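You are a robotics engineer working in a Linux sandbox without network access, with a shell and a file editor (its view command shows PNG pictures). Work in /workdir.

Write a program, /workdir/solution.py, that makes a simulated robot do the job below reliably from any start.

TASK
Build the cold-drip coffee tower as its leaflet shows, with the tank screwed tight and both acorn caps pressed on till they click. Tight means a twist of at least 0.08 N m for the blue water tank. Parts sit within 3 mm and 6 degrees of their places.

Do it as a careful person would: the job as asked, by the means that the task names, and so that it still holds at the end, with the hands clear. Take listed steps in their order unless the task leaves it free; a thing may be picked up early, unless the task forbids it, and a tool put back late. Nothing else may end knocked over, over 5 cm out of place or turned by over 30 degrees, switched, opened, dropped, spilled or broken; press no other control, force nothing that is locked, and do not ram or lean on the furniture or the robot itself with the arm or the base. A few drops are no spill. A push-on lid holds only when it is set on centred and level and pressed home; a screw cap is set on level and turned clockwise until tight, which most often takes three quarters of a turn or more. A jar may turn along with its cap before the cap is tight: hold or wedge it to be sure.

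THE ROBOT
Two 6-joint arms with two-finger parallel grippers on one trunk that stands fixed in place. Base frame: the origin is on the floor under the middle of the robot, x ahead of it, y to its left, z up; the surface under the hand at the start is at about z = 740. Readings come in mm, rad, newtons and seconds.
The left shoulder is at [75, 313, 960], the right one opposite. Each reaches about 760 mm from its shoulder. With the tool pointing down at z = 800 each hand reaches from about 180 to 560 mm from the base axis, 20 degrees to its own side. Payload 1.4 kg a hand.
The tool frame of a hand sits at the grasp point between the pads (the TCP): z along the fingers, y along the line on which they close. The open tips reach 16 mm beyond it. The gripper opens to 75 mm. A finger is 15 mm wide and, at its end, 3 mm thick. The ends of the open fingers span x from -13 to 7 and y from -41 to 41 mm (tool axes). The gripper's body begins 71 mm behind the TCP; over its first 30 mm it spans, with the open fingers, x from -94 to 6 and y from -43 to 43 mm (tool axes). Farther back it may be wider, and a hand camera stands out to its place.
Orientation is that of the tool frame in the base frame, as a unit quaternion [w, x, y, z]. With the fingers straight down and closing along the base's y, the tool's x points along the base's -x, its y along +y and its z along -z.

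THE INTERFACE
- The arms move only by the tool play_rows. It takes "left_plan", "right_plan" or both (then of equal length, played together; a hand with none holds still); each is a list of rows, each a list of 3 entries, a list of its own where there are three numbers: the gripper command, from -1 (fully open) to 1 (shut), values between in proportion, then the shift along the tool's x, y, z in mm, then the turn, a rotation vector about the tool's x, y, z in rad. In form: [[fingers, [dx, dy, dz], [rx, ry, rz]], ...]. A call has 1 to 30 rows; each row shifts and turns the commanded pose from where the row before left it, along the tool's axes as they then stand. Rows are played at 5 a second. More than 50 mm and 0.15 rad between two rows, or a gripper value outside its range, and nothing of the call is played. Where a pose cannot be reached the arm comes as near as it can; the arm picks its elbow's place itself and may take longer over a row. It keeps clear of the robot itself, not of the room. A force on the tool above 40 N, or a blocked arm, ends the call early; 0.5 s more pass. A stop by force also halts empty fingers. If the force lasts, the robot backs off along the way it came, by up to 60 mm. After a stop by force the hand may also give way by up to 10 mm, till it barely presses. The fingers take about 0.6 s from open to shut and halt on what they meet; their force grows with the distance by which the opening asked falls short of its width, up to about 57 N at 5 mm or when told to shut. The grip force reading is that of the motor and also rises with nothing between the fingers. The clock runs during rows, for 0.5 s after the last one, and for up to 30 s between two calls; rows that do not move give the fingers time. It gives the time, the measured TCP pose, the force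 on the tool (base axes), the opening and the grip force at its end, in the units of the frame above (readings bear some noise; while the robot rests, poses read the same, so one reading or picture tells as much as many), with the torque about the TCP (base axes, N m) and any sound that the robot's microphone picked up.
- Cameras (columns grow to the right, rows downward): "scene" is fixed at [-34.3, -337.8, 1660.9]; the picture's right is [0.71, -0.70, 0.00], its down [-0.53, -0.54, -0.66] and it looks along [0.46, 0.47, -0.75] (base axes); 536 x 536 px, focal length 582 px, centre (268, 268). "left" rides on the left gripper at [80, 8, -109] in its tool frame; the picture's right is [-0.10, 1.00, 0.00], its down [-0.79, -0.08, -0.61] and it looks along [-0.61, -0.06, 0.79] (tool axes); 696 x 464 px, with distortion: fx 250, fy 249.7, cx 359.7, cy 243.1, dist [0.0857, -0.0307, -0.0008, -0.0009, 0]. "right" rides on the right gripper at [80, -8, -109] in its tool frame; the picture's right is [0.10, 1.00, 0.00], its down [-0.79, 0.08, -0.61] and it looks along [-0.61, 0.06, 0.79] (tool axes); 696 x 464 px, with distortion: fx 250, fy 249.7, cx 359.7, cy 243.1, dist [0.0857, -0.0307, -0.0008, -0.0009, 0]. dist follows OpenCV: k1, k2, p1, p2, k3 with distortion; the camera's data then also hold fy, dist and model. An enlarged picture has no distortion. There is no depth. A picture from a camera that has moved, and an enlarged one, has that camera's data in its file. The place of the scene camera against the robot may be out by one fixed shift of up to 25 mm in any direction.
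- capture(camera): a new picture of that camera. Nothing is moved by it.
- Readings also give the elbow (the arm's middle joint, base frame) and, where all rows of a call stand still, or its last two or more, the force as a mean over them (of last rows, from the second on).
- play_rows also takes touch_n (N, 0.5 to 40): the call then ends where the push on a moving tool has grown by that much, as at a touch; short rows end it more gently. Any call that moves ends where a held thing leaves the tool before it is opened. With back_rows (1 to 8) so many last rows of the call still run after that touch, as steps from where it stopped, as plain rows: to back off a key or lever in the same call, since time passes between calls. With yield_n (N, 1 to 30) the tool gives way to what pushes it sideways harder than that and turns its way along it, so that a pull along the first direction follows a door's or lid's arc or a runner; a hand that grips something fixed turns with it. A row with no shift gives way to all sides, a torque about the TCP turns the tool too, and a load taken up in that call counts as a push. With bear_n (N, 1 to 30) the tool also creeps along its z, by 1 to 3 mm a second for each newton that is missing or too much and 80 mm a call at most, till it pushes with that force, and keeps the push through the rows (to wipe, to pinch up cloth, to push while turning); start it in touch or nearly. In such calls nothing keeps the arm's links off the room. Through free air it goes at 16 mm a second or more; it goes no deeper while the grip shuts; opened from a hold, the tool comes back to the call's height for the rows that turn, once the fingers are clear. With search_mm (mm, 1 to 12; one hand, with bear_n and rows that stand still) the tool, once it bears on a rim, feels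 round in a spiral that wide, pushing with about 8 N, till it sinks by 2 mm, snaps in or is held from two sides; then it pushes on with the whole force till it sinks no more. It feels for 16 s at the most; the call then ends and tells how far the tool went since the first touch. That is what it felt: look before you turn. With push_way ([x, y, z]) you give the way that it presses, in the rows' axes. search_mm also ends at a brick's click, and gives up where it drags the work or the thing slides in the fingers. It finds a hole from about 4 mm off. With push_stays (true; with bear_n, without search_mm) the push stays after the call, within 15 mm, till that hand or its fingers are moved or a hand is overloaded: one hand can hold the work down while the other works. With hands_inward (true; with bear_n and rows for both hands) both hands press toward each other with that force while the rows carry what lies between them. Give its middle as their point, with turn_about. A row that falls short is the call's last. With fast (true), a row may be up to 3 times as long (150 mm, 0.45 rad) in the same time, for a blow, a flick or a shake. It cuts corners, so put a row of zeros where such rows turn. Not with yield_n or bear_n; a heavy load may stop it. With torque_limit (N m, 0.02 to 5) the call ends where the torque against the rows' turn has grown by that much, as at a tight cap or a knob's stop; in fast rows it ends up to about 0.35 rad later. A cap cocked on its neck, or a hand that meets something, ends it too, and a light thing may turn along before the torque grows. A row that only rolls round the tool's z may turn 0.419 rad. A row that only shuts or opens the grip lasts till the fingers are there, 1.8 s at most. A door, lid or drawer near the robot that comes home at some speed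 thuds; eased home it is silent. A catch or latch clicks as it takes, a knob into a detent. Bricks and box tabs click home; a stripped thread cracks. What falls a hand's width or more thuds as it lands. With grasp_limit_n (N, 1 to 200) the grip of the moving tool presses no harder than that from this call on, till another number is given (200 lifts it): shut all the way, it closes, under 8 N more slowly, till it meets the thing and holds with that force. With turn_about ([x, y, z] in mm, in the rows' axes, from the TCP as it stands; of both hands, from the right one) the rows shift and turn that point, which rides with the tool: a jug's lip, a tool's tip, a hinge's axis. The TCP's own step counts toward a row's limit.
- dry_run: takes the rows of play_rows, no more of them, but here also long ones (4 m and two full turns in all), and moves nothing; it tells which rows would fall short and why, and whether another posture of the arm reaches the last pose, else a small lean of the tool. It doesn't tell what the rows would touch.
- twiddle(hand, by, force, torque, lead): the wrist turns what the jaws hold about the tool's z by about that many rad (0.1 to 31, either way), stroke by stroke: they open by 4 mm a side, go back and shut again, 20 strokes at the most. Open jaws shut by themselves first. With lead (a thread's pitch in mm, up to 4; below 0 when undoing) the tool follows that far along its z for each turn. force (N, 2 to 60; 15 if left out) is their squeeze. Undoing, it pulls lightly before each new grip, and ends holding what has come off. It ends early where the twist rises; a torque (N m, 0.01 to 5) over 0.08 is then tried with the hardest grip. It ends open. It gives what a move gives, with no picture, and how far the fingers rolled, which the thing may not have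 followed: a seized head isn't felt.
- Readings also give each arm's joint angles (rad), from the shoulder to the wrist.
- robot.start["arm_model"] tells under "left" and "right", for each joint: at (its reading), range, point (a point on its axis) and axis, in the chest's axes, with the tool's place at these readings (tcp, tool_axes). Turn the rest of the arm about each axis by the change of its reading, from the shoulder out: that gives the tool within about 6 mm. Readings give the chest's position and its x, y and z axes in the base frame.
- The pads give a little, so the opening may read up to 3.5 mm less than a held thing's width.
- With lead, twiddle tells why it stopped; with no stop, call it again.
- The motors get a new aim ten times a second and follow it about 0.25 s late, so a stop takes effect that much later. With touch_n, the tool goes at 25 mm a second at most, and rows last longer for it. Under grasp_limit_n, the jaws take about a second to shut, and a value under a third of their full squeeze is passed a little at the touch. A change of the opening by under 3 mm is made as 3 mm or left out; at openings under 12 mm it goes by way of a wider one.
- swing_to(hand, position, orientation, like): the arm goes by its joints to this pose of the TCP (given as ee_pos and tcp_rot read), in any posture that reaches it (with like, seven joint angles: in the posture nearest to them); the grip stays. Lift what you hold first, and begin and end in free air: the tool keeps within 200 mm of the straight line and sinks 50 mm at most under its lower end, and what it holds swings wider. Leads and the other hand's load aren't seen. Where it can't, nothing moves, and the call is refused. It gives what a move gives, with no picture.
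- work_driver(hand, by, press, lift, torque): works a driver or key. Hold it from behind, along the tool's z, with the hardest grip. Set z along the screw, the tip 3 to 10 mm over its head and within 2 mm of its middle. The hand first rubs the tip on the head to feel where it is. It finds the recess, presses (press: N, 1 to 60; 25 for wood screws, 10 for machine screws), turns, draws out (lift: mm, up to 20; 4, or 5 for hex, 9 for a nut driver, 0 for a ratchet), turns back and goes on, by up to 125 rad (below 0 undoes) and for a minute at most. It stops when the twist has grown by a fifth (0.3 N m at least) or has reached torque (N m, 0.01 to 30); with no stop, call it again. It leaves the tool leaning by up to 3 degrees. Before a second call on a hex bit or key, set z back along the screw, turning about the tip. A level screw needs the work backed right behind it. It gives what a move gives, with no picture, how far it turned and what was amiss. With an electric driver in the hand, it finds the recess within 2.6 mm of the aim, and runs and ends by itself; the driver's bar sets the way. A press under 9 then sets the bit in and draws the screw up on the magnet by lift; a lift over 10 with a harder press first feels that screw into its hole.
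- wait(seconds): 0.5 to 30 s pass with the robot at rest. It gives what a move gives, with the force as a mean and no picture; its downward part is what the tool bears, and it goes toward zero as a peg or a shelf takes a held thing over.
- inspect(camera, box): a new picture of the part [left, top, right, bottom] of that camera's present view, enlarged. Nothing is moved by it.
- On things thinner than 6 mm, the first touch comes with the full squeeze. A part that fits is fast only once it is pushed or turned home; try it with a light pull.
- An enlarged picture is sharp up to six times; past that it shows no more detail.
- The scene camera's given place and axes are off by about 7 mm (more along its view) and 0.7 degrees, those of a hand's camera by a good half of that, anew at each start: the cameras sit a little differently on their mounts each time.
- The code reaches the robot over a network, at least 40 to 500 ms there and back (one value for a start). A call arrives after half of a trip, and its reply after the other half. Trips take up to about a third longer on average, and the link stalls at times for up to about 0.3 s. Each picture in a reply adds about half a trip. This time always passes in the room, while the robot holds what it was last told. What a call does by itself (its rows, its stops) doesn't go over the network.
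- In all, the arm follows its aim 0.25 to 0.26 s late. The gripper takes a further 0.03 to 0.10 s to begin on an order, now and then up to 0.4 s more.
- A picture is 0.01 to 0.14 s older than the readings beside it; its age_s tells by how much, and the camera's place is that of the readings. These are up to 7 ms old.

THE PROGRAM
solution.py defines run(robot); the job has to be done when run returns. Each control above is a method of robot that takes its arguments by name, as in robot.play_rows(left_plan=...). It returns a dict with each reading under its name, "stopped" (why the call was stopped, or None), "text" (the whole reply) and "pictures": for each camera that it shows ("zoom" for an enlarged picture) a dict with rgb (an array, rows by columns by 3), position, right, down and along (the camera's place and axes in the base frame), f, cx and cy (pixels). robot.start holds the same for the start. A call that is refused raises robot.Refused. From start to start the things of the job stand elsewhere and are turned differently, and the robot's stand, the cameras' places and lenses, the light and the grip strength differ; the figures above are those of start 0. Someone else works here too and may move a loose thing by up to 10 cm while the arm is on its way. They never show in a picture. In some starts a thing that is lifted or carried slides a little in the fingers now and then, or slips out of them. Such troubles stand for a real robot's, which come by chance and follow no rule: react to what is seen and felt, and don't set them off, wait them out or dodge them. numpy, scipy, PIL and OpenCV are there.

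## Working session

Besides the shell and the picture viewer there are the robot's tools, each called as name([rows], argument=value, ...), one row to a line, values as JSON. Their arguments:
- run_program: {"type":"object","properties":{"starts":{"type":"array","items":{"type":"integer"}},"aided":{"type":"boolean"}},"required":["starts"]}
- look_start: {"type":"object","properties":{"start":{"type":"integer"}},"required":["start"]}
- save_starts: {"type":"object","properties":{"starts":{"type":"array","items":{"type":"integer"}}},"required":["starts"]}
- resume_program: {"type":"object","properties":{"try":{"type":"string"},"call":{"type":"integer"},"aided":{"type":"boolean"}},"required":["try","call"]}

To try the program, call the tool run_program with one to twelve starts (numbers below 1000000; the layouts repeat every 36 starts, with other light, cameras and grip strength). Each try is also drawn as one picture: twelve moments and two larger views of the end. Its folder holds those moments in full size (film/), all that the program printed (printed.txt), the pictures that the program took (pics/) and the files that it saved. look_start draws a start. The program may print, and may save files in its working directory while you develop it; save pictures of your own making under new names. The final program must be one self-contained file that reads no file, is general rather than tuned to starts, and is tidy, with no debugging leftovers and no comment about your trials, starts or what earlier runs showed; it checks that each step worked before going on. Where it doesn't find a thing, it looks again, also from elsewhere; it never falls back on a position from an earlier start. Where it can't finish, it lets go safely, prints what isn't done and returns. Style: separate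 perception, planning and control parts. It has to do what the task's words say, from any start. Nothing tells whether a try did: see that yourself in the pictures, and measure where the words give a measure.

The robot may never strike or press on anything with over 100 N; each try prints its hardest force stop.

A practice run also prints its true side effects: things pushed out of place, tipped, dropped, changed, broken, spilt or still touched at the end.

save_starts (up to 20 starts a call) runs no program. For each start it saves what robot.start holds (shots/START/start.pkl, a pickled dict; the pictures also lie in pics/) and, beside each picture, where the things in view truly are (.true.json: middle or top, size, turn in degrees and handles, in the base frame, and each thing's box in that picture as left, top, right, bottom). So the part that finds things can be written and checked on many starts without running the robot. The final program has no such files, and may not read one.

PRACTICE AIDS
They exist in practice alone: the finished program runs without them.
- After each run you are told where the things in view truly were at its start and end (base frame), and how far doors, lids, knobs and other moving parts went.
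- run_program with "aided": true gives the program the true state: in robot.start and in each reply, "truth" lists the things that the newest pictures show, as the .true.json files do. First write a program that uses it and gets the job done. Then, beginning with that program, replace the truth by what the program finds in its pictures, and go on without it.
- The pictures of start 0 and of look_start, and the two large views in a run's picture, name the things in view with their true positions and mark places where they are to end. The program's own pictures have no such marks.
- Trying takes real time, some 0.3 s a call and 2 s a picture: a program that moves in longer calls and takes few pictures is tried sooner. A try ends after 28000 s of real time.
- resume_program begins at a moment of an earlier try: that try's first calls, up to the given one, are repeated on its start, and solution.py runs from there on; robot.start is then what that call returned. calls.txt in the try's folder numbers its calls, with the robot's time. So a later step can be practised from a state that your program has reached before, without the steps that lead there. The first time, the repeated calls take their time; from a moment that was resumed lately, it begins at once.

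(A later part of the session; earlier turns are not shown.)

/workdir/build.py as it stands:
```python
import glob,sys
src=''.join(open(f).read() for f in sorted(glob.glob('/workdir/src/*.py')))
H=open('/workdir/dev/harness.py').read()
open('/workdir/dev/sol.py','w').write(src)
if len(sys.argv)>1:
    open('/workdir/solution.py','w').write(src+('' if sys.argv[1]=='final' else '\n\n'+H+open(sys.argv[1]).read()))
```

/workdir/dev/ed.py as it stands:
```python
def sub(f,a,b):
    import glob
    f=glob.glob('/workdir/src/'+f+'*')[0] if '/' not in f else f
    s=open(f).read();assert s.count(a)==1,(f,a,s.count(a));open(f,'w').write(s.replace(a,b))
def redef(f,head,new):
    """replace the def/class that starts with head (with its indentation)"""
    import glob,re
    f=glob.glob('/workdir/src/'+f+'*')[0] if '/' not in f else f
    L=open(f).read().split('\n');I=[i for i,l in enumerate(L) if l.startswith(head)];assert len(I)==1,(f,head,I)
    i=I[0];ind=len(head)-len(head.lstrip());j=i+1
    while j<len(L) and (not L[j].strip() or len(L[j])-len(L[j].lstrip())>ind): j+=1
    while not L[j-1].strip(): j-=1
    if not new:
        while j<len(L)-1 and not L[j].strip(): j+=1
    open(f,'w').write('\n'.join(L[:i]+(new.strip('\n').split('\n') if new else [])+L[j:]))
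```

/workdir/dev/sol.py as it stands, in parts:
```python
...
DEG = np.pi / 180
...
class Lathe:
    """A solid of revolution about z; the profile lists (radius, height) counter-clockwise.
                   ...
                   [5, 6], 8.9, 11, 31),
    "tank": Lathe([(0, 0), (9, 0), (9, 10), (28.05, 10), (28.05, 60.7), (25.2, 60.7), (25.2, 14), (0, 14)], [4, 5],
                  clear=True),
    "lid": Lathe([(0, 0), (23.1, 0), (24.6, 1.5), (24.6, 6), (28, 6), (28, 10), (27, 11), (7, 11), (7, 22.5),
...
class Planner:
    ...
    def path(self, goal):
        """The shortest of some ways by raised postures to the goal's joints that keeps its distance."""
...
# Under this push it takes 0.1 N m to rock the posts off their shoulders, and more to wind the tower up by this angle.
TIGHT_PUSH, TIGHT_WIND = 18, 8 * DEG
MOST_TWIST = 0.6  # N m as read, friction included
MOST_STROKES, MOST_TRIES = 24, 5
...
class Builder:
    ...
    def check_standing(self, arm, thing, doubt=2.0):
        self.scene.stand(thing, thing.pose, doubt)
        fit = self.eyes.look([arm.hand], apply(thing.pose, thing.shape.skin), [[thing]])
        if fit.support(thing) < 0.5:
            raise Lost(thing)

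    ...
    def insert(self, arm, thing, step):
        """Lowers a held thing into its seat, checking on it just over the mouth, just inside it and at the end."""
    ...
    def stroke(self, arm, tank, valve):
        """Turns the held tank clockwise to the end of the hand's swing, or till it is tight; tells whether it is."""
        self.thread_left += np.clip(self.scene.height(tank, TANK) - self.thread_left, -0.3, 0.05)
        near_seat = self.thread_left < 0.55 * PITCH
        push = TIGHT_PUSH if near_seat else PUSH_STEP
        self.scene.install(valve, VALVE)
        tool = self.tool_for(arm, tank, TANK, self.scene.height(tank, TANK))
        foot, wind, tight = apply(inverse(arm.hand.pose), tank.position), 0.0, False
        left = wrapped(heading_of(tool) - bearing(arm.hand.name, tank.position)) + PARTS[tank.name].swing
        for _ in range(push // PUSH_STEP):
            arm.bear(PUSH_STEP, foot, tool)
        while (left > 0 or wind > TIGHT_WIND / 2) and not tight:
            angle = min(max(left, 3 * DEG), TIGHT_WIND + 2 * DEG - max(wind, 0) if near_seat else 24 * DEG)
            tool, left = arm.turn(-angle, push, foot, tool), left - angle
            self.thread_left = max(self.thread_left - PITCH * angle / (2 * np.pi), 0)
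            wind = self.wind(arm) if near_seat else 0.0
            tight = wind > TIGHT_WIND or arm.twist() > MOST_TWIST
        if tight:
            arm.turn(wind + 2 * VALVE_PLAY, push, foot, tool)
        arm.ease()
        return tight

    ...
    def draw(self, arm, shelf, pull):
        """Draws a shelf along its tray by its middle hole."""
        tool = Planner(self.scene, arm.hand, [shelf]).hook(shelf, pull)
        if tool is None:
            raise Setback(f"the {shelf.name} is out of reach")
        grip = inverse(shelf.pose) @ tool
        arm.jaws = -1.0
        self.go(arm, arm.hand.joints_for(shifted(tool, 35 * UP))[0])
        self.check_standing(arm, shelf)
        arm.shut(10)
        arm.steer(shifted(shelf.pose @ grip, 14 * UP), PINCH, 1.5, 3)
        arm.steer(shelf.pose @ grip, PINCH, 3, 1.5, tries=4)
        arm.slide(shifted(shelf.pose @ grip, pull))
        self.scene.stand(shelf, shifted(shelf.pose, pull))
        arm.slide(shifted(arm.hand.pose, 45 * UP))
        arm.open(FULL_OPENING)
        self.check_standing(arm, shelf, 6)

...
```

```bash
cd /workdir && cp -r src tmp/src_w15 && python3 - <<'E'
import sys; sys.path.insert(0,'dev')
from ed import *
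sub('30','''    "tank": Lathe([(0, 0), (9, 0), (9, 10), (28.05, 10), (28.05, 60.7), (25.2, 60.7), (25.2, 14), (0, 14)], [4, 5],
                  clear=True),''','''    "tank": Lathe([(0, 0), (8, 0), (8, 11.5), (26.55, 11.5), (28.05, 14.5), (28.05, 60.7), (25.2, 60.7), (25.2, 14.5),
                   (0, 14.5)], [5, 6], clear=True),''')
sub('70','TIGHT_PUSH, TIGHT_WIND = 18, 8 * DEG','TIGHT_PUSH, TIGHT_WIND = 18, 6 * DEG')
sub('70','MOST_TWIST = 0.6 ','MOST_TWIST = 0.9 ')
sub('70','TIGHT_WIND + 2 * DEG - max(wind, 0)','TIGHT_WIND + 3 * DEG - max(wind, 0)')
sub('70','self.check_standing(arm, shelf, 6)','self.check_standing(arm, shelf, 8)')
E
python3 build.py; (time python3 dev/mock.py 0 2 8) 2>&1 | tail -20 | cut -c1-250
```

```text
Trying again: the tank doesn't get tight.
Trying again: the tank doesn't get tight.
Trying again: the tank doesn't get tight.
Trying again: the tank doesn't get tight.
2 FAIL [('tank', 0)] Setback("the tank doesn't get tight") ['assemble', 'persist', 'persist', '<lambda>', 'b', 'build', 'put_in', 'fasten', 'screw_tight'] acoL30/-36 valL35/-55 tanL45/-36
Trying again: the tank doesn't get tight.
Trying again: the tank doesn't get tight.
Trying again: the tank doesn't get tight.
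Trying again: the tank doesn't get tight.
8 FAIL [('tank', 0)] Setback("the tank doesn't get tight") ['assemble', 'persist', 'persist', '<lambda>', 'b', 'build', 'put_in', 'fasten', 'screw_tight'] acoL35/-12 valL25/-6 tanL35/-36

real	2m33.877s
user	2m33.679s
sys	0m0.092s
```

```bash
cd /workdir && grep -n -i "twist\|wind" dev/mock.py | head
```

```text
44:    def twist(self):
47:    Arm.twist=twist
```

```bash
cd /workdir && sed -n 40,50p dev/mock.py
```

```text
    B.pick=lambda arm,thing,tool:(log.append(thing.name[:3]+arm.hand.name[0].upper()+desc(tool)),pick(arm,thing,tool))
    B.draw=lambda *a:(log.append('DRAW'),draw(*a))
    def b(step): R.name=step[0];build(step)
    B.build=b
    def twist(self):
        n[0]+=B.thread_left<0.1
        return 0.7*(n[0]>3)
    Arm.twist=twist
    FakeFit.support=lambda s,*b:0.8*(rng.random()>faults or not b[0] in S.tower.values())
    try:
        B.assemble()
```

```bash
cd /workdir && sed -i 's/return 0.7\*(n\[0\]>3)/return 1.0*(n[0]>3)/' dev/mock.py && (time python3 dev/mock.py 0 2 8) 2>&1 | tail -20 | cut -c1-250; python3 build.py final; wc -l solution.py; grep -n "open(\|import " solution.py | head -20
```

```text
2 ok 1030s cpu 32 corL15/+36 carL15/+24 funL15/+12 twoL50/-21 twoL55/-33 rouL15/-84 colL20/+0 cupL25/-12 filL25/-24 disL25/-36 socL65/-57 socR50/+15 squL20/+56 acoL35/-48 acoL30/-36 valL35/-55 tanL45/-36 lidL40/-60
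8 ok 1030s cpu 31 corL10/+12 carL10/+36 funL10/+12 twoL40/-32 twoL45/-32 rouL15/+80 colL10/+12 cupL15/-12 filL20/-24 disL15/-36 socL50/-56 socL65/-8 squL20/+40 acoL25/-48 acoL35/-12 valL25/-6 tanL35/-36 lidL40/-48

real	1m4.070s
user	1m3.848s
sys	0m0.100s
2124 solution.py
6:import copy
7:import functools
8:import itertools
9:from typing import NamedTuple
11:import cv2
12:import numpy as np
13:from scipy.linalg import block_diag
14:from scipy.sparse import coo_matrix
15:from scipy.sparse.csgraph import connected_components
16:from scipy.spatial import ConvexHull
17:from scipy.spatial.transform import Rotation
1609:    def open(self, width):
1926:            arm.open(open_width(thing))
1965:        arm.open(FULL_OPENING)
2063:            arm.open(min(arm.hand.opening + 2 * JAW_GAP * (arm.jaws > 0.99), FULL_OPENING))
```

run_program(starts=[20,21,22,23,24,25,26,27,28,29,30,31])

```text
start 20: the program ran to its end; ended at 1860 s after 1338 calls; force stops 0; side effects: none; picture: runs/099_start20/film.png
truly, at the start (base frame, mm): tower base middle [519.0, 176.0, 753.0], turned -82.0 degrees; cork pad middle [494.0, 584.0, 756.0], turned -71.0 degrees; small carafe middle [374.0, 510.0, 770.0], turned -79.0 degrees; carafe funnel middle [397.0, 399.0, 750.0], turned -68.0 degrees; two-pin post middle [664.0, 21.0, 809.0], turned -76.0 degrees; two-pin post middle [678.0, -37.0, 809.0], turned -76.0 degrees; round-hole shelf middle [518.0, 398.0, 757.0], turned -66.0 degrees; brass collar middle [375.0, 321.0, 747.0], turned -89.0 degrees; amber brew cup middle [359.0, 244.0, 770.0], turned -78.0 degrees; stemmed filter middle [386.0, 111.0, 765.0], turned -91.0 degrees; drip dish middle [339.0, 48.0, 747.0], turned -96.0 degrees; socket post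 middle [692.0, -96.0, 798.0], turned -76.0 degrees; socket post middle [706.0, -154.0, 798.0], turned -76.0 degrees; square-hole shelf middle [603.0, 436.0, 757.0], turned -66.0 degrees; drip valve middle [467.0, 38.0, 772.0], turned -86.0 degrees; tank lid middle [403.0, -216.0, 752.0], turned -125.0 degrees
truly, at the end (base frame, mm): tower base middle [519.0, 176.0, 753.0], turned -82.0 degrees; cork pad middle [519.0, 176.0, 754.0], turned -116.0 degrees; small carafe middle [519.0, 176.0, 789.0], turned -125.0 degrees; carafe funnel middle [518.0, 177.0, 821.0], turned -102.0 degrees; two-pin post middle [510.0, 240.0, 813.0], turned -79.0 degrees; two-pin post middle [527.0, 113.0, 813.0], turned -61.0 degrees; round-hole shelf middle [519.0, 176.0, 855.0], turned -83.0 degrees; brass collar middle [519.0, 175.0, 860.0], turned -135.0 degrees; amber brew cup middle [519.0, 175.0, 874.0], turned -76.0 degrees; stemmed filter middle [520.0, 176.0, 873.0], turned -76.0 degrees; drip dish middle [519.0, 174.0, 905.0], turned -74.0 degrees; socket post middle [511.0, 240.0, 912.0], turned -46.0 degrees; socket post middle [527.0, 113.0, 912.0], turned -43.0 degrees; square-hole shelf middle [519.0, 176.0, 951.0], turned -83.0 degrees; drip valve middle [519.0, 176.0, 948.0], turned -81.0 degrees; tank lid middle [520.0, 177.0, 1029.0], turned -76.0 degrees
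The tower is built.

start 21: the program ran to its end; ended at 1026 s after 863 calls; force stops 0; side effects: none; picture: runs/099_start21/film.png
truly, at the start (base frame, mm): tower base middle [553.0, 220.0, 753.0], turned -99.0 degrees; cork pad middle [375.0, 630.0, 756.0], turned -64.0 degrees; small carafe middle [381.0, 487.0, 770.0], turned -78.0 degrees; carafe funnel middle [331.0, 404.0, 750.0], turned -79.0 degrees; two-pin post middle [653.0, 45.0, 809.0], turned -102.0 degrees; two-pin post middle [640.0, -14.0, 809.0], turned -102.0 degrees; round-hole shelf middle [482.0, 495.0, 757.0], turned -82.0 degrees; brass collar middle [371.0, 323.0, 747.0], turned -120.0 degrees; amber brew cup middle [431.0, 214.0, 770.0], turned -103.0 degrees; stemmed filter middle [409.0, 142.0, 765.0], turned -76.0 degrees; drip dish middle [340.0, 74.0, 747.0], turned -86.0 degrees; socket post middle [627.0, -73.0, 798.0], turned -102.0 degrees; socket post middle [614.0, -131.0, 798.0], turned -102.0 degrees; square-hole shelf middle [574.0, 509.0, 757.0], turned -82.0 degrees; drip valve middle [502.0, 47.0, 772.0], turned -86.0 degrees; tank lid middle [465.0, -177.0, 752.0], turned -79.0 degrees
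truly, at the end (base frame, mm): tower base middle [553.0, 220.0, 753.0], turned -99.0 degrees; cork pad middle [554.0, 220.0, 754.0], turned -163.0 degrees; small carafe middle [554.0, 220.0, 789.0], turned -129.0 degrees; carafe funnel middle [554.0, 220.0, 821.0], turned -119.0 degrees; two-pin post middle [563.0, 283.0, 813.0], turned -86.0 degrees; two-pin post middle [543.0, 156.0, 813.0], turned -87.0 degrees; round-hole shelf middle [553.0, 220.0, 855.0], turned -99.0 degrees; brass collar middle [554.0, 219.0, 860.0], turned -134.0 degrees; amber brew cup middle [554.0, 219.0, 874.0], turned -106.0 degrees; stemmed filter middle [554.0, 218.0, 873.0], turned -66.0 degrees; drip dish middle [553.0, 219.0, 905.0], turned -64.0 degrees; socket post middle [563.0, 283.0, 912.0], turned -62.0 degrees; socket post middle [543.0, 156.0, 912.0], turned -38.0 degrees; square-hole shelf middle [358.0, 279.0, 745.0], turned 180.0 degrees; drip valve middle [502.0, 47.0, 772.0], turned -86.0 degrees; tank lid middle [465.0, -177.0, 752.0], turned -79.0 degrees
Trying again: the square-hole shelf is out of reach.
Trying again: the square-hole shelf is out of reach.
Trying again: the square-hole shelf is out of reach.
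Trying again: the square-hole shelf is out of reach.
Stopped: the square-hole shelf is out of reach.
Not done: square-hole shelf, acorn cap, acorn cap, valve, tank, lid.

start 22: the program ran to its end; ended at 1999 s after 1382 calls; force stops 0; side effects: none; picture: runs/099_start22/film.png
truly, at the start (base frame, mm): tower base middle [567.0, 197.0, 753.0], turned -81.0 degrees; cork pad middle [360.0, 628.0, 756.0], turned -63.0 degrees; small carafe middle [335.0, 494.0, 770.0], turned -66.0 degrees; carafe funnel middle [460.0, 346.0, 750.0], turned -71.0 degrees; two-pin post middle [680.0, 17.0, 809.0], turned -84.0 degrees; two-pin post middle [687.0, -43.0, 809.0], turned -84.0 degrees; round-hole shelf middle [482.0, 490.0, 757.0], turned -80.0 degrees; brass collar middle [382.0, 302.0, 747.0], turned -79.0 degrees; amber brew cup middle [349.0, 215.0, 770.0], turned -86.0 degrees; stemmed filter middle [428.0, 207.0, 765.0], turned -95.0 degrees; drip dish middle [368.0, 43.0, 747.0], turned -116.0 degrees; socket post middle [694.0, -103.0, 798.0], turned -84.0 degrees; socket post middle [701.0, -162.0, 798.0], turned -84.0 degrees; square-hole shelf middle [574.0, 506.0, 757.0], turned -80.0 degrees; drip valve middle [479.0, 6.0, 772.0], turned -77.0 degrees; tank lid middle [358.0, -103.0, 752.0], turned -60.0 degrees
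truly, at the end (base frame, mm): tower base middle [567.0, 197.0, 753.0], turned -81.0 degrees; cork pad middle [568.0, 197.0, 754.0], turned -155.0 degrees; small carafe middle [567.0, 196.0, 789.0], turned -111.0 degrees; carafe funnel middle [566.0, 195.0, 821.0], turned -81.0 degrees; two-pin post middle [558.0, 260.0, 813.0], turned -69.0 degrees; two-pin post middle [577.0, 134.0, 813.0], turned -47.0 degrees; round-hole shelf middle [567.0, 197.0, 855.0], turned -82.0 degrees; brass collar middle [567.0, 197.0, 860.0], turned -89.0 degrees; amber brew cup middle [566.0, 197.0, 874.0], turned -72.0 degrees; stemmed filter middle [567.0, 196.0, 873.0], turned -92.0 degrees; drip dish middle [565.0, 197.0, 905.0], turned -78.0 degrees; socket post middle [558.0, 260.0, 912.0], turned -54.0 degrees; socket post middle [576.0, 134.0, 912.0], turned -56.0 degrees; square-hole shelf middle [567.0, 197.0, 951.0], turned -81.0 degrees; drip valve middle [567.0, 197.0, 948.0], turned -82.0 degrees; tank lid middle [567.0, 198.0, 1029.0], turned -10.0 degrees
Trying again: the filter isn't where it should be.
Trying again: the square-hole shelf isn't where it should be.
The tower is built.

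start 23: the program ran to its end; ended at 1820 s after 1267 calls; force stops 0; side effects: none; picture: runs/099_start23/film.png
truly, at the start (base frame, mm): tower base middle [513.0, 189.0, 753.0], turned -109.0 degrees; cork pad middle [388.0, 606.0, 756.0], turned -89.0 degrees; small carafe middle [481.0, 562.0, 770.0], turned -88.0 degrees; carafe funnel middle [381.0, 448.0, 750.0], turned -58.0 degrees; two-pin post middle [731.0, 21.0, 809.0], turned -120.0 degrees; two-pin post middle [701.0, -31.0, 809.0], turned -120.0 degrees; round-hole shelf middle [493.0, 419.0, 757.0], turned -90.0 degrees; brass collar middle [369.0, 307.0, 747.0], turned -96.0 degrees; amber brew cup middle [333.0, 203.0, 770.0], turned -103.0 degrees; stemmed filter middle [387.0, 129.0, 765.0], turned -95.0 degrees; drip dish middle [366.0, 65.0, 747.0], turned -91.0 degrees; socket post middle [671.0, -83.0, 798.0], turned -120.0 degrees; socket post middle [641.0, -135.0, 798.0], turned -120.0 degrees; square-hole shelf middle [586.0, 418.0, 757.0], turned -90.0 degrees; drip valve middle [466.0, 44.0, 772.0], turned -82.0 degrees; tank lid middle [369.0, -145.0, 752.0], turned -54.0 degrees
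truly, at the end (base frame, mm): tower base middle [513.0, 189.0, 753.0], turned -109.0 degrees; cork pad middle [513.0, 188.0, 754.0], turned -114.0 degrees; small carafe middle [512.0, 189.0, 789.0], turned -124.0 degrees; carafe funnel middle [512.0, 189.0, 821.0], turned -94.0 degrees; two-pin post middle [492.0, 129.0, 813.0], turned -146.0 degrees; two-pin post middle [534.0, 250.0, 813.0], turned -111.0 degrees; round-hole shelf middle [514.0, 189.0, 855.0], turned -109.0 degrees; brass collar middle [514.0, 189.0, 860.0], turned -112.0 degrees; amber brew cup middle [515.0, 189.0, 874.0], turned -93.0 degrees; stemmed filter middle [515.0, 190.0, 873.0], turned -72.0 degrees; drip dish middle [515.0, 189.0, 905.0], turned -68.0 degrees; socket post middle [535.0, 250.0, 912.0], turned -86.0 degrees; socket post middle [492.0, 129.0, 912.0], turned -82.0 degrees; square-hole shelf middle [513.0, 189.0, 951.0], turned -110.0 degrees; drip valve middle [513.0, 189.0, 948.0], turned -109.0 degrees; tank lid middle [513.0, 190.0, 1029.0], turned -7.0 degrees
The tower is built.

start 24: the program ran to its end; ended at 1582 s after 1230 calls; force stops 0; side effects: none; picture: runs/099_start24/film.png
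truly, at the start (base frame, mm): tower base middle [536.0, 187.0, 753.0], turned -70.0 degrees; cork pad middle [396.0, 640.0, 756.0], turned -77.0 degrees; small carafe middle [340.0, 512.0, 770.0], turned -77.0 degrees; carafe funnel middle [402.0, 409.0, 750.0], turned -105.0 degrees; two-pin post middle [647.0, 30.0, 809.0], turned -98.0 degrees; two-pin post middle [639.0, -29.0, 809.0], turned -98.0 degrees; round-hole shelf middle [487.0, 512.0, 757.0], turned -89.0 degrees; brass collar middle [393.0, 296.0, 747.0], turned -96.0 degrees; amber brew cup middle [409.0, 212.0, 770.0], turned -89.0 degrees; stemmed filter middle [387.0, 143.0, 765.0], turned -99.0 degrees; drip dish middle [406.0, 37.0, 747.0], turned -76.0 degrees; socket post middle [631.0, -89.0, 798.0], turned -98.0 degrees; socket post middle [622.0, -148.0, 798.0], turned -98.0 degrees; square-hole shelf middle [580.0, 513.0, 757.0], turned -89.0 degrees; drip valve middle [486.0, 7.0, 772.0], turned -89.0 degrees; tank lid middle [365.0, -191.0, 752.0], turned -57.0 degrees
truly, at the end (base frame, mm): tower base middle [536.0, 187.0, 753.0], turned -70.0 degrees; cork pad middle [536.0, 187.0, 754.0], turned 153.0 degrees; small carafe middle [536.0, 188.0, 789.0], turned -123.0 degrees; carafe funnel middle [536.0, 188.0, 821.0], turned -128.0 degrees; two-pin post middle [515.0, 248.0, 813.0], turned -83.0 degrees; two-pin post middle [557.0, 127.0, 813.0], turned -96.0 degrees; round-hole shelf middle [536.0, 187.0, 855.0], turned 109.0 degrees; brass collar middle [536.0, 187.0, 860.0], turned -107.0 degrees; amber brew cup middle [537.0, 187.0, 874.0], turned -88.0 degrees; stemmed filter middle [536.0, 187.0, 873.0], turned -86.0 degrees; drip dish middle [537.0, 186.0, 905.0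], turned -67.0 degrees; socket post middle [515.0, 248.0, 912.0], turned -58.0 degrees; socket post middle [557.0, 127.0, 912.0], turned -60.0 degrees; square-hole shelf middle [536.0, 187.0, 951.0], turned 110.0 degrees; drip valve middle [537.0, 187.0, 948.0], turned -72.0 degrees; tank lid middle [537.0, 188.0, 1029.0], turned -7.0 degrees
The tower is built.

start 25: the program ran to its end; ended at 364 s after 297 calls; force stops 0; side effects: none; picture: runs/099_start25/film.png
truly, at the start (base frame, mm): tower base middle [534.0, 228.0, 753.0], turned -64.0 degrees; cork pad middle [341.0, 604.0, 756.0], turned -105.0 degrees; small carafe middle [392.0, 497.0, 770.0], turned -96.0 degrees; carafe funnel middle [364.0, 403.0, 750.0], turned -109.0 degrees; two-pin post middle [689.0, 16.0, 809.0], turned -89.0 degrees; two-pin post middle [690.0, -44.0, 809.0], turned -89.0 degrees; round-hole shelf middle [494.0, 501.0, 757.0], turned -94.0 degrees; brass collar middle [333.0, 315.0, 747.0], turned -71.0 degrees; amber brew cup middle [391.0, 223.0, 770.0], turned -84.0 degrees; stemmed filter middle [321.0, 163.0, 765.0], turned -79.0 degrees; drip dish middle [377.0, 67.0, 747.0], turned -79.0 degrees; socket post middle [690.0, -104.0, 798.0], turned -89.0 degrees; socket post middle [691.0, -164.0, 798.0], turned -89.0 degrees; square-hole shelf middle [587.0, 494.0, 757.0], turned -94.0 degrees; drip valve middle [497.0, 25.0, 772.0], turned -93.0 degrees; tank lid middle [411.0, -215.0, 752.0], turned -82.0 degrees
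truly, at the end (base frame, mm): tower base middle [534.0, 228.0, 753.0], turned -64.0 degrees; cork pad middle [533.0, 228.0, 754.0], turned -133.0 degrees; small carafe middle [535.0, 228.0, 789.0], turned -135.0 degrees; carafe funnel middle [536.0, 228.0, 821.0], turned -137.0 degrees; two-pin post middle [505.0, 285.0, 813.0], turned -61.0 degrees; two-pin post middle [687.0, -44.0, 809.0], turned -89.0 degrees; round-hole shelf middle [494.0, 501.0, 757.0], turned -94.0 degrees; brass collar middle [333.0, 315.0, 747.0], turned -71.0 degrees; amber brew cup middle [391.0, 223.0, 770.0], turned -84.0 degrees; stemmed filter middle [321.0, 163.0, 765.0], turned -79.0 degrees; drip dish middle [377.0, 67.0, 747.0], turned -79.0 degrees; socket post middle [689.0, -104.0, 798.0], turned -88.0 degrees; socket post middle [691.0, -164.0, 798.0], turned -88.0 degrees; square-hole shelf middle [587.0, 494.0, 757.0], turned -94.0 degrees; drip valve middle [497.0, 25.0, 772.0], turned -93.0 degrees; tank lid middle [411.0, -215.0, 752.0], turned -82.0 degrees
Trying again: no place to watch from.
Trying again: no place to watch from.
Trying again: no place to watch from.
Trying again: no place to watch from.
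Stopped: no place to watch from.
Not done: two-pin post, round-hole shelf, collar, cup, filter, dish, socket post, socket post, square-hole shelf, acorn cap, acorn cap, valve, tank, lid.

start 26: the program ran to its end; ended at 532 s after 254 calls; force stops 0; side effects: none; picture: runs/099_start26/film.png
truly, at the start (base frame, mm): tower base middle [566.0, 214.0, 753.0], turned -114.0 degrees; cork pad middle [462.0, 629.0, 756.0], turned -89.0 degrees; small carafe middle [412.0, 501.0, 770.0], turned -87.0 degrees; carafe funnel middle [381.0, 391.0, 750.0], turned -73.0 degrees; two-pin post middle [602.0, 28.0, 809.0], turned -65.0 degrees; two-pin post middle [628.0, -26.0, 809.0], turned -65.0 degrees; round-hole shelf middle [522.0, 493.0, 757.0], turned -89.0 degrees; brass collar middle [384.0, 311.0, 747.0], turned -82.0 degrees; amber brew cup middle [332.0, 211.0, 770.0], turned -82.0 degrees; stemmed filter middle [447.0, 206.0, 765.0], turned -91.0 degrees; drip dish middle [366.0, 73.0, 747.0], turned -90.0 degrees; socket post middle [653.0, -80.0, 798.0], turned -65.0 degrees; socket post middle [679.0, -134.0, 798.0], turned -65.0 degrees; square-hole shelf middle [615.0, 495.0, 757.0], turned -89.0 degrees; drip valve middle [480.0, 18.0, 772.0], turned -77.0 degrees; tank lid middle [514.0, -226.0, 752.0], turned -82.0 degrees
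truly, at the end (base frame, mm): tower base middle [566.0, 214.0, 753.0], turned -114.0 degrees; cork pad middle [462.0, 629.0, 756.0], turned -89.0 degrees; small carafe middle [412.0, 501.0, 770.0], turned -87.0 degrees; carafe funnel middle [381.0, 391.0, 750.0], turned -73.0 degrees; two-pin post middle [602.0, 28.0, 809.0], turned -65.0 degrees; two-pin post middle [628.0, -26.0, 809.0], turned -65.0 degrees; round-hole shelf middle [522.0, 493.0, 757.0], turned -89.0 degrees; brass collar middle [384.0, 311.0, 747.0], turned -82.0 degrees; amber brew cup middle [332.0, 211.0, 770.0], turned -82.0 degrees; stemmed filter middle [447.0, 206.0, 765.0], turned -91.0 degrees; drip dish middle [366.0, 73.0, 747.0], turned -90.0 degrees; socket post middle [653.0, -80.0, 798.0], turned -65.0 degrees; socket post middle [679.0, -134.0, 798.0], turned -65.0 degrees; square-hole shelf middle [615.0, 495.0, 757.0], turned -89.0 degrees; drip valve middle [480.0, 18.0, 772.0], turned -77.0 degrees; tank lid middle [514.0, -226.0, 752.0], turned -82.0 degrees
Trying again: not found: carafe.
Trying again: the cork pad is out of reach.
Trying again: the cork pad is out of reach.
Trying again: the cork pad is out of reach.
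Trying again: the cork pad is out of reach.
Stopped: the cork pad is out of reach.
Not done: cork pad, carafe, funnel, two-pin post, two-pin post, round-hole shelf, collar, cup, filter, dish, socket post, socket post, square-hole shelf, acorn cap, acorn cap, valve, tank, lid.

start 27: the program ran to its end; ended at 1983 s after 1267 calls; force stops 0; side effects: none; picture: runs/099_start27/film.png
truly, at the start (base frame, mm): tower base middle [512.0, 232.0, 753.0], turned -118.0 degrees; cork pad middle [359.0, 596.0, 756.0], turned -80.0 degrees; small carafe middle [335.0, 503.0, 770.0], turned -84.0 degrees; carafe funnel middle [340.0, 401.0, 750.0], turned -77.0 degrees; two-pin post middle [625.0, -7.0, 809.0], turned -99.0 degrees; two-pin post middle [615.0, -66.0, 809.0], turned -99.0 degrees; round-hole shelf middle [506.0, 509.0, 757.0], turned -102.0 degrees; brass collar middle [367.0, 318.0, 747.0], turned -69.0 degrees; amber brew cup middle [363.0, 218.0, 770.0], turned -90.0 degrees; stemmed filter middle [322.0, 139.0, 765.0], turned -85.0 degrees; drip dish middle [371.0, 72.0, 747.0], turned -88.0 degrees; socket post middle [605.0, -125.0, 798.0], turned -99.0 degrees; socket post middle [596.0, -185.0, 798.0], turned -99.0 degrees; square-hole shelf middle [597.0, 490.0, 757.0], turned -102.0 degrees; drip valve middle [461.0, 67.0, 772.0], turned -69.0 degrees; tank lid middle [340.0, -65.0, 752.0], turned -84.0 degrees
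truly, at the end (base frame, mm): tower base middle [512.0, 232.0, 753.0], turned -118.0 degrees; cork pad middle [512.0, 232.0, 754.0], turned -113.0 degrees; small carafe middle [512.0, 232.0, 789.0], turned -130.0 degrees; carafe funnel middle [513.0, 232.0, 821.0], turned -111.0 degrees; two-pin post middle [542.0, 289.0, 813.0], turned -74.0 degrees; two-pin post middle [482.0, 176.0, 813.0], turned -92.0 degrees; round-hole shelf middle [512.0, 233.0, 855.0], turned -118.0 degrees; brass collar middle [512.0, 233.0, 860.0], turned -79.0 degrees; amber brew cup middle [512.0, 233.0, 874.0], turned -88.0 degrees; stemmed filter middle [512.0, 233.0, 873.0], turned -60.0 degrees; drip dish middle [512.0, 233.0, 905.0], turned -62.0 degrees; socket post middle [482.0, 176.0, 912.0], turned -89.0 degrees; square-hole shelf middle [512.0, 233.0, 951.0], turned -118.0 degrees; drip valve middle [513.0, 233.0, 948.0], turned -28.0 degrees; tank lid middle [513.0, 233.0, 1029.0], turned -46.0 degrees; acorn cap middle [542.0, 289.0, 966.0], turned -23.0 degrees
The tower is built.

start 28: the program ran to its end; ended at 1526 s after 937 calls; force stops 0; side effects: none; picture: runs/099_start28/film.png
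truly, at the start (base frame, mm): tower base middle [499.0, 219.0, 753.0], turned -74.0 degrees; cork pad middle [504.0, 633.0, 756.0], turned -94.0 degrees; small carafe middle [327.0, 500.0, 770.0], turned -101.0 degrees; carafe funnel middle [341.0, 373.0, 750.0], turned -64.0 degrees; two-pin post middle [587.0, 39.0, 809.0], turned -84.0 degrees; two-pin post middle [593.0, -20.0, 809.0], turned -84.0 degrees; round-hole shelf middle [496.0, 489.0, 757.0], turned -95.0 degrees; brass collar middle [340.0, 291.0, 747.0], turned -98.0 degrees; amber brew cup middle [352.0, 203.0, 770.0], turned -105.0 degrees; stemmed filter middle [384.0, 129.0, 765.0], turned -80.0 degrees; drip dish middle [390.0, 45.0, 747.0], turned -67.0 degrees; socket post middle [600.0, -80.0, 798.0], turned -84.0 degrees; socket post middle [606.0, -140.0, 798.0], turned -84.0 degrees; square-hole shelf middle [589.0, 482.0, 757.0], turned -95.0 degrees; drip valve middle [513.0, 61.0, 772.0], turned -90.0 degrees; tank lid middle [357.0, -107.0, 752.0], turned -116.0 degrees
truly, at the end (base frame, mm): tower base middle [499.0, 219.0, 753.0], turned -74.0 degrees; cork pad middle [500.0, 219.0, 754.0], turned -180.0 degrees; small carafe middle [498.0, 219.0, 789.0], turned -151.0 degrees; carafe funnel middle [497.0, 219.0, 821.0], turned -91.0 degrees; two-pin post middle [482.0, 281.0, 813.0], turned -62.0 degrees; two-pin post middle [517.0, 158.0, 813.0], turned -63.0 degrees; round-hole shelf middle [499.0, 219.0, 855.0], turned 105.0 degrees; brass collar middle [499.0, 218.0, 860.0], turned -112.0 degrees; amber brew cup middle [499.0, 219.0, 874.0], turned -107.0 degrees; stemmed filter middle [498.0, 219.0, 873.0], turned -59.0 degrees; drip dish middle [498.0, 219.0,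 905.0], turned -46.0 degrees; socket post middle [482.0, 281.0, 912.0], turned -50.0 degrees; socket post middle [516.0, 158.0, 912.0], turned -89.0 degrees; square-hole shelf middle [589.0, 482.0, 757.0], turned -95.0 degrees; drip valve middle [513.0, 61.0, 772.0], turned -90.0 degrees; tank lid middle [357.0, -107.0, 752.0], turned -116.0 degrees
Trying again: the funnel isn't where it should be.
Trying again: the square-hole shelf isn't where it should be.
Trying again: the square-hole shelf isn't where it should be.
Trying again: the square-hole shelf isn't where it should be.
Trying again: the square-hole shelf isn't where it should be.
Stopped: the square-hole shelf isn't where it should be.
Not done: square-hole shelf, acorn cap, acorn cap, valve, tank, lid.

start 29: the program ran to its end; ended at 1955 s after 1319 calls; force stops 0; side effects: none; picture: runs/099_start29/film.png
truly, at the start (base frame, mm): tower base middle [521.0, 188.0, 753.0], turned -119.0 degrees; cork pad middle [368.0, 529.0, 756.0], turned -99.0 degrees; small carafe middle [502.0, 564.0, 770.0], turned -117.0 degrees; carafe funnel middle [381.0, 439.0, 750.0], turned -111.0 degrees; two-pin post middle [579.0, 5.0, 809.0], turned -69.0 degrees; two-pin post middle [601.0, -51.0, 809.0], turned -69.0 degrees; round-hole shelf middle [479.0, 413.0, 757.0], turned -80.0 degrees; brass collar middle [355.0, 297.0, 747.0], turned -58.0 degrees; amber brew cup middle [349.0, 208.0, 770.0], turned -90.0 degrees; stemmed filter middle [394.0, 144.0, 765.0], turned -82.0 degrees; drip dish middle [352.0, 68.0, 747.0], turned -114.0 degrees; socket post middle [622.0, -107.0, 798.0], turned -69.0 degrees; socket post middle [643.0, -163.0, 798.0], turned -69.0 degrees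; square-hole shelf middle [571.0, 429.0, 757.0], turned -80.0 degrees; drip valve middle [501.0, 7.0, 772.0], turned -90.0 degrees; tank lid middle [481.0, -225.0, 752.0], turned -122.0 degrees
truly, at the end (base frame, mm): tower base middle [521.0, 188.0, 753.0], turned -119.0 degrees; cork pad middle [520.0, 188.0, 754.0], turned -145.0 degrees; small carafe middle [520.0, 188.0, 789.0], turned -163.0 degrees; carafe funnel middle [520.0, 188.0, 821.0], turned -146.0 degrees; two-pin post middle [490.0, 132.0, 813.0], turned -60.0 degrees; round-hole shelf middle [520.0, 188.0, 855.0], turned 61.0 degrees; brass collar middle [520.0, 188.0, 860.0], turned -68.0 degrees; amber brew cup middle [520.0, 188.0, 874.0], turned -88.0 degrees; stemmed filter middle [521.0, 188.0, 873.0], turned -68.0 degrees; drip dish middle [521.0, 188.0, 905.0], turned -89.0 degrees; socket post middle [489.0, 133.0, 912.0], turned -36.0 degrees; square-hole shelf middle [521.0, 188.0, 951.0], turned -119.0 degrees; drip valve middle [521.0, 188.0, 948.0], turned -118.0 degrees; tank lid middle [521.0, 189.0, 1029.0], turned -86.0 degrees; acorn cap middle [552.0, 244.0, 966.0], turned -65.0 degrees; acorn cap middle [489.0, 133.0, 966.0], turned -71.0 degrees
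The tower is built.

start 30: the program ran to its end; ended at 1795 s after 1316 calls; force stops 0; side effects: none; picture: runs/099_start30/film.png
truly, at the start (base frame, mm): tower base middle [501.0, 198.0, 753.0], turned -87.0 degrees; cork pad middle [403.0, 558.0, 756.0], turned -102.0 degrees; small carafe middle [320.0, 395.0, 770.0], turned -89.0 degrees; carafe funnel middle [414.0, 438.0, 750.0], turned -125.0 degrees; two-pin post middle [618.0, 33.0, 809.0], turned -75.0 degrees; two-pin post middle [633.0, -25.0, 809.0], turned -75.0 degrees; round-hole shelf middle [512.0, 445.0, 757.0], turned -104.0 degrees; brass collar middle [386.0, 316.0, 747.0], turned -73.0 degrees; amber brew cup middle [388.0, 228.0, 770.0], turned -69.0 degrees; stemmed filter middle [333.0, 139.0, 765.0], turned -71.0 degrees; drip dish middle [345.0, 42.0, 747.0], turned -119.0 degrees; socket post middle [649.0, -83.0, 798.0], turned -75.0 degrees; socket post middle [665.0, -141.0, 798.0], turned -75.0 degrees; square-hole shelf middle [603.0, 423.0, 757.0], turned -104.0 degrees; drip valve middle [480.0, 50.0, 772.0], turned -81.0 degrees; tank lid middle [382.0, -193.0, 752.0], turned -104.0 degrees
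truly, at the end (base frame, mm): tower base middle [501.0, 198.0, 753.0], turned -87.0 degrees; cork pad middle [501.0, 198.0, 754.0], turned -154.0 degrees; small carafe middle [501.0, 197.0, 789.0], turned -128.0 degrees; carafe funnel middle [501.0, 197.0, 821.0], turned -164.0 degrees; two-pin post middle [498.0, 262.0, 813.0], turned -53.0 degrees; two-pin post middle [504.0, 134.0, 813.0], turned -74.0 degrees; round-hole shelf middle [501.0, 198.0, 855.0], turned 92.0 degrees; brass collar middle [500.0, 198.0, 860.0], turned -114.0 degrees; amber brew cup middle [500.0, 198.0, 874.0], turned -85.0 degrees; stemmed filter middle [501.0, 199.0, 873.0], turned -51.0 degrees; drip dish middle [500.0, 199.0, 905.0], turned -88.0 degrees; socket post middle [499.0, 262.0, 912.0], turned -38.0 degrees; socket post middle [504.0, 134.0, 912.0], turned -37.0 degrees; square-hole shelf middle [501.0, 198.0, 951.0], turned -88.0 degrees; drip valve middle [501.0, 198.0, 948.0], turned -86.0 degrees; tank lid middle [502.0, 198.0, 1029.0], turned -61.0 degrees
The tower is built.

start 31: the program ran to its end; ended at 1840 s after 1321 calls; force stops 0; side effects: none; picture: runs/099_start31/film.png
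truly, at the start (base frame, mm): tower base middle [511.0, 167.0, 753.0], turned -111.0 degrees; cork pad middle [493.0, 640.0, 756.0], turned -101.0 degrees; small carafe middle [327.0, 485.0, 770.0], turned -90.0 degrees; carafe funnel middle [356.0, 403.0, 750.0], turned -64.0 degrees; two-pin post middle [619.0, -8.0, 809.0], turned -99.0 degrees; two-pin post middle [609.0, -67.0, 809.0], turned -99.0 degrees; round-hole shelf middle [512.0, 441.0, 757.0], turned -65.0 degrees; brass collar middle [332.0, 323.0, 747.0], turned -104.0 degrees; amber brew cup middle [382.0, 211.0, 770.0], turned -79.0 degrees; stemmed filter middle [350.0, 120.0, 765.0], turned -61.0 degrees; drip dish middle [333.0, 49.0, 747.0], turned -85.0 degrees; socket post middle [600.0, -127.0, 798.0], turned -99.0 degrees; socket post middle [591.0, -186.0, 798.0], turned -99.0 degrees; square-hole shelf middle [596.0, 481.0, 757.0], turned -65.0 degrees; drip valve middle [476.0, 4.0, 772.0], turned -89.0 degrees; tank lid middle [441.0, -210.0, 752.0], turned -112.0 degrees
truly, at the end (base frame, mm): tower base middle [511.0, 167.0, 753.0], turned -111.0 degrees; cork pad middle [512.0, 167.0, 754.0], turned 172.0 degrees; small carafe middle [512.0, 166.0, 789.0], turned -141.0 degrees; carafe funnel middle [511.0, 166.0, 821.0], turned -98.0 degrees; two-pin post middle [488.0, 107.0, 813.0], turned -87.0 degrees; round-hole shelf middle [511.0, 167.0, 855.0], turned -111.0 degrees; brass collar middle [511.0, 167.0, 860.0], turned -131.0 degrees; amber brew cup middle [511.0, 166.0, 874.0], turned -81.0 degrees; stemmed filter middle [511.0, 166.0, 873.0], turned -44.0 degrees; drip dish middle [510.0, 167.0, 905.0], turned -64.0 degrees; socket post middle [535.0, 227.0,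 912.0], turned -33.0 degrees; socket post middle [488.0, 108.0, 912.0], turned -50.0 degrees; square-hole shelf middle [511.0, 167.0, 951.0], turned -111.0 degrees; drip valve middle [511.0, 167.0, 948.0], turned -111.0 degrees; tank lid middle [512.0, 167.0, 1029.0], turned -79.0 degrees; acorn cap middle [535.0, 227.0, 966.0], turned -70.0 degrees
The tower is built.
```

```bash
cd /workdir && cp solution.py tmp/sol_099.py && ls runs/099_start26 runs/099_start26/pics | head -30; ls runs/099_start26/pics | wc -l; ls shots | head -50 | tr '\n' ' '; cat dev/mock.py
```

```text
runs/099_start26:
calls.txt
film
film.png
pics
printed.txt
solution.py

runs/099_start26/pics:
000_left.json
000_left.png
000_right.json
000_right.png
000_scene.json
000_scene.png
003_zoom.json
003_zoom.png
005_zoom.json
005_zoom.png
007_zoom.json
007_zoom.png
008_zoom.json
008_zoom.png
011_zoom.json
011_zoom.png
012_zoom.json
012_zoom.png
015_zoom.json
015_zoom.png
016_zoom.json
246
0 1 10 11 12 13 14 15 16 17 18 19 2 3 4 5 6 7 8 9 import sys; sys.path.insert(0,'/workdir/dev')
from data import *
import sol,traceback,glob
class U(pickle.Unpickler):
    def persistent_load(s,k): return SHAPES[k]
def undump(f): return U(open(f,'rb')).load()
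START=pickle.load(open('/workdir/shots/0/start.pkl','rb'))
rng=np.random.default_rng(0)
class Fake:
    Refused=RuntimeError
    def __init__(s): s.start=START;s.T={h:lib0.readpose(START,h) for h in HANDS};s.w={h:75. for h in HANDS};s.t=0;s.worst=(99,)
    def reply(s):
        r=dict(stopped=None,text='',heard='snap')
        for h,T in s.T.items(): r[h+'_ee_pos']=T[:3,3];r[h+'_tcp_rot']=np.roll(Rotation.from_matrix(T[:3,:3]).as_quat(),1);r[h+'_width']=s.w[h];r[h+'_grip_force']=20;r[h+'_moment']=[0,0,0];r[h+'_wrist_force']=[0,0,0]
        return r
    def wait(s,**k): return s.reply()
    def play_rows(s,**k):
        for h in HANDS:
            for g,d,w in k.get(h+'_plan',[]):
                assert norm(np.array(d))<=50 and norm(np.array(w))<=0.15,'row too long'
                s.T[h]=s.T[h]@pose(d,w);s.t+=0.2
                assert solve_joints(h,s.T[h])[1]>0,'unreachable row'
                H=s.B.hands[h];p=apply(H.at(solve_joints(h,s.T[h])[0]).pose,PINCH)
                near=[PARTS[t.name].width for t in s.B.scene.things if t.name==s.name and norm((t.position-p)[:2])<8 and -5<(p-t.position)[2]<t.shape.height+5]
                s.w[h]=max([(1-g)*37.5]+near+[PARTS[t.name].width for t in s.B.scene.held_by(H)])
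        s.t+=0.7;return s.reply()
class FakeFit:
    def support(s,*b): return 0.8
def look(self,hands,points,groups,*a,**k):
    t=groups[-1][-1]
    if isinstance(t.parent,Hand): t.deviation=rng.normal(0,0.1,6)
    return FakeFit()
Eyes.look=look;Arm.FRICTION_LAG=np.zeros(6);Arm.STIFFNESS=Arm.STIFFNESS*1e3
def desc(T): return '%.0f/%+.0f'%(np.degrees(np.arccos(-T[2,2])),np.degrees(np.arctan2(T[1,2],T[0,2])))
def play(S,label,faults=0.0,verbose=True):
    R=Fake();B=R.B=Builder(R);B.scene=B.eyes.scene=S;B.hands=S.hands;S.tower={};S.found_tower();S.tray=S.fixtures[2][1];log=[];t0=time.time()
    for t in S.things: t.shape=SHAPES[t.name]
    for n,a in B.arms.items(): a.hand,a.hands=S.hands[n],list(S.hands.values());a.hand.read(START)
    pick=B.pick;draw=B.draw;build=B.build;n=[0]
    B.pick=lambda arm,thing,tool:(log.append(thing.name[:3]+arm.hand.name[0].upper()+desc(tool)),pick(arm,thing,tool))
    B.draw=lambda *a:(log.append('DRAW'),draw(*a))
    def b(step): R.name=step[0];build(step)
    B.build=b
    def twist(self):
        n[0]+=B.thread_left<0.1
        return 1.0*(n[0]>3)
    Arm.twist=twist
    FakeFit.support=lambda s,*b:0.8*(rng.random()>faults or not b[0] in S.tower.values())
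    try:
        B.assemble()
        print(label,'ok %.0fs cpu %.0f'%(R.t,time.time()-t0),' '.join(l for l in log if verbose or l[3]!='L'))
    except Exception as e: print(label,'FAIL',B.to_do[:1],repr(e),[f.name for f in traceback.extract_tb(e.__traceback__)][1:],' '.join(log[-3:]))
    B.withdraw()
if __name__=='__main__':
    for s in sys.argv[2:]: play(pickle.load(open(f'tmp/scene{s}.pkl','rb')),s,float(sys.argv[1]))
```

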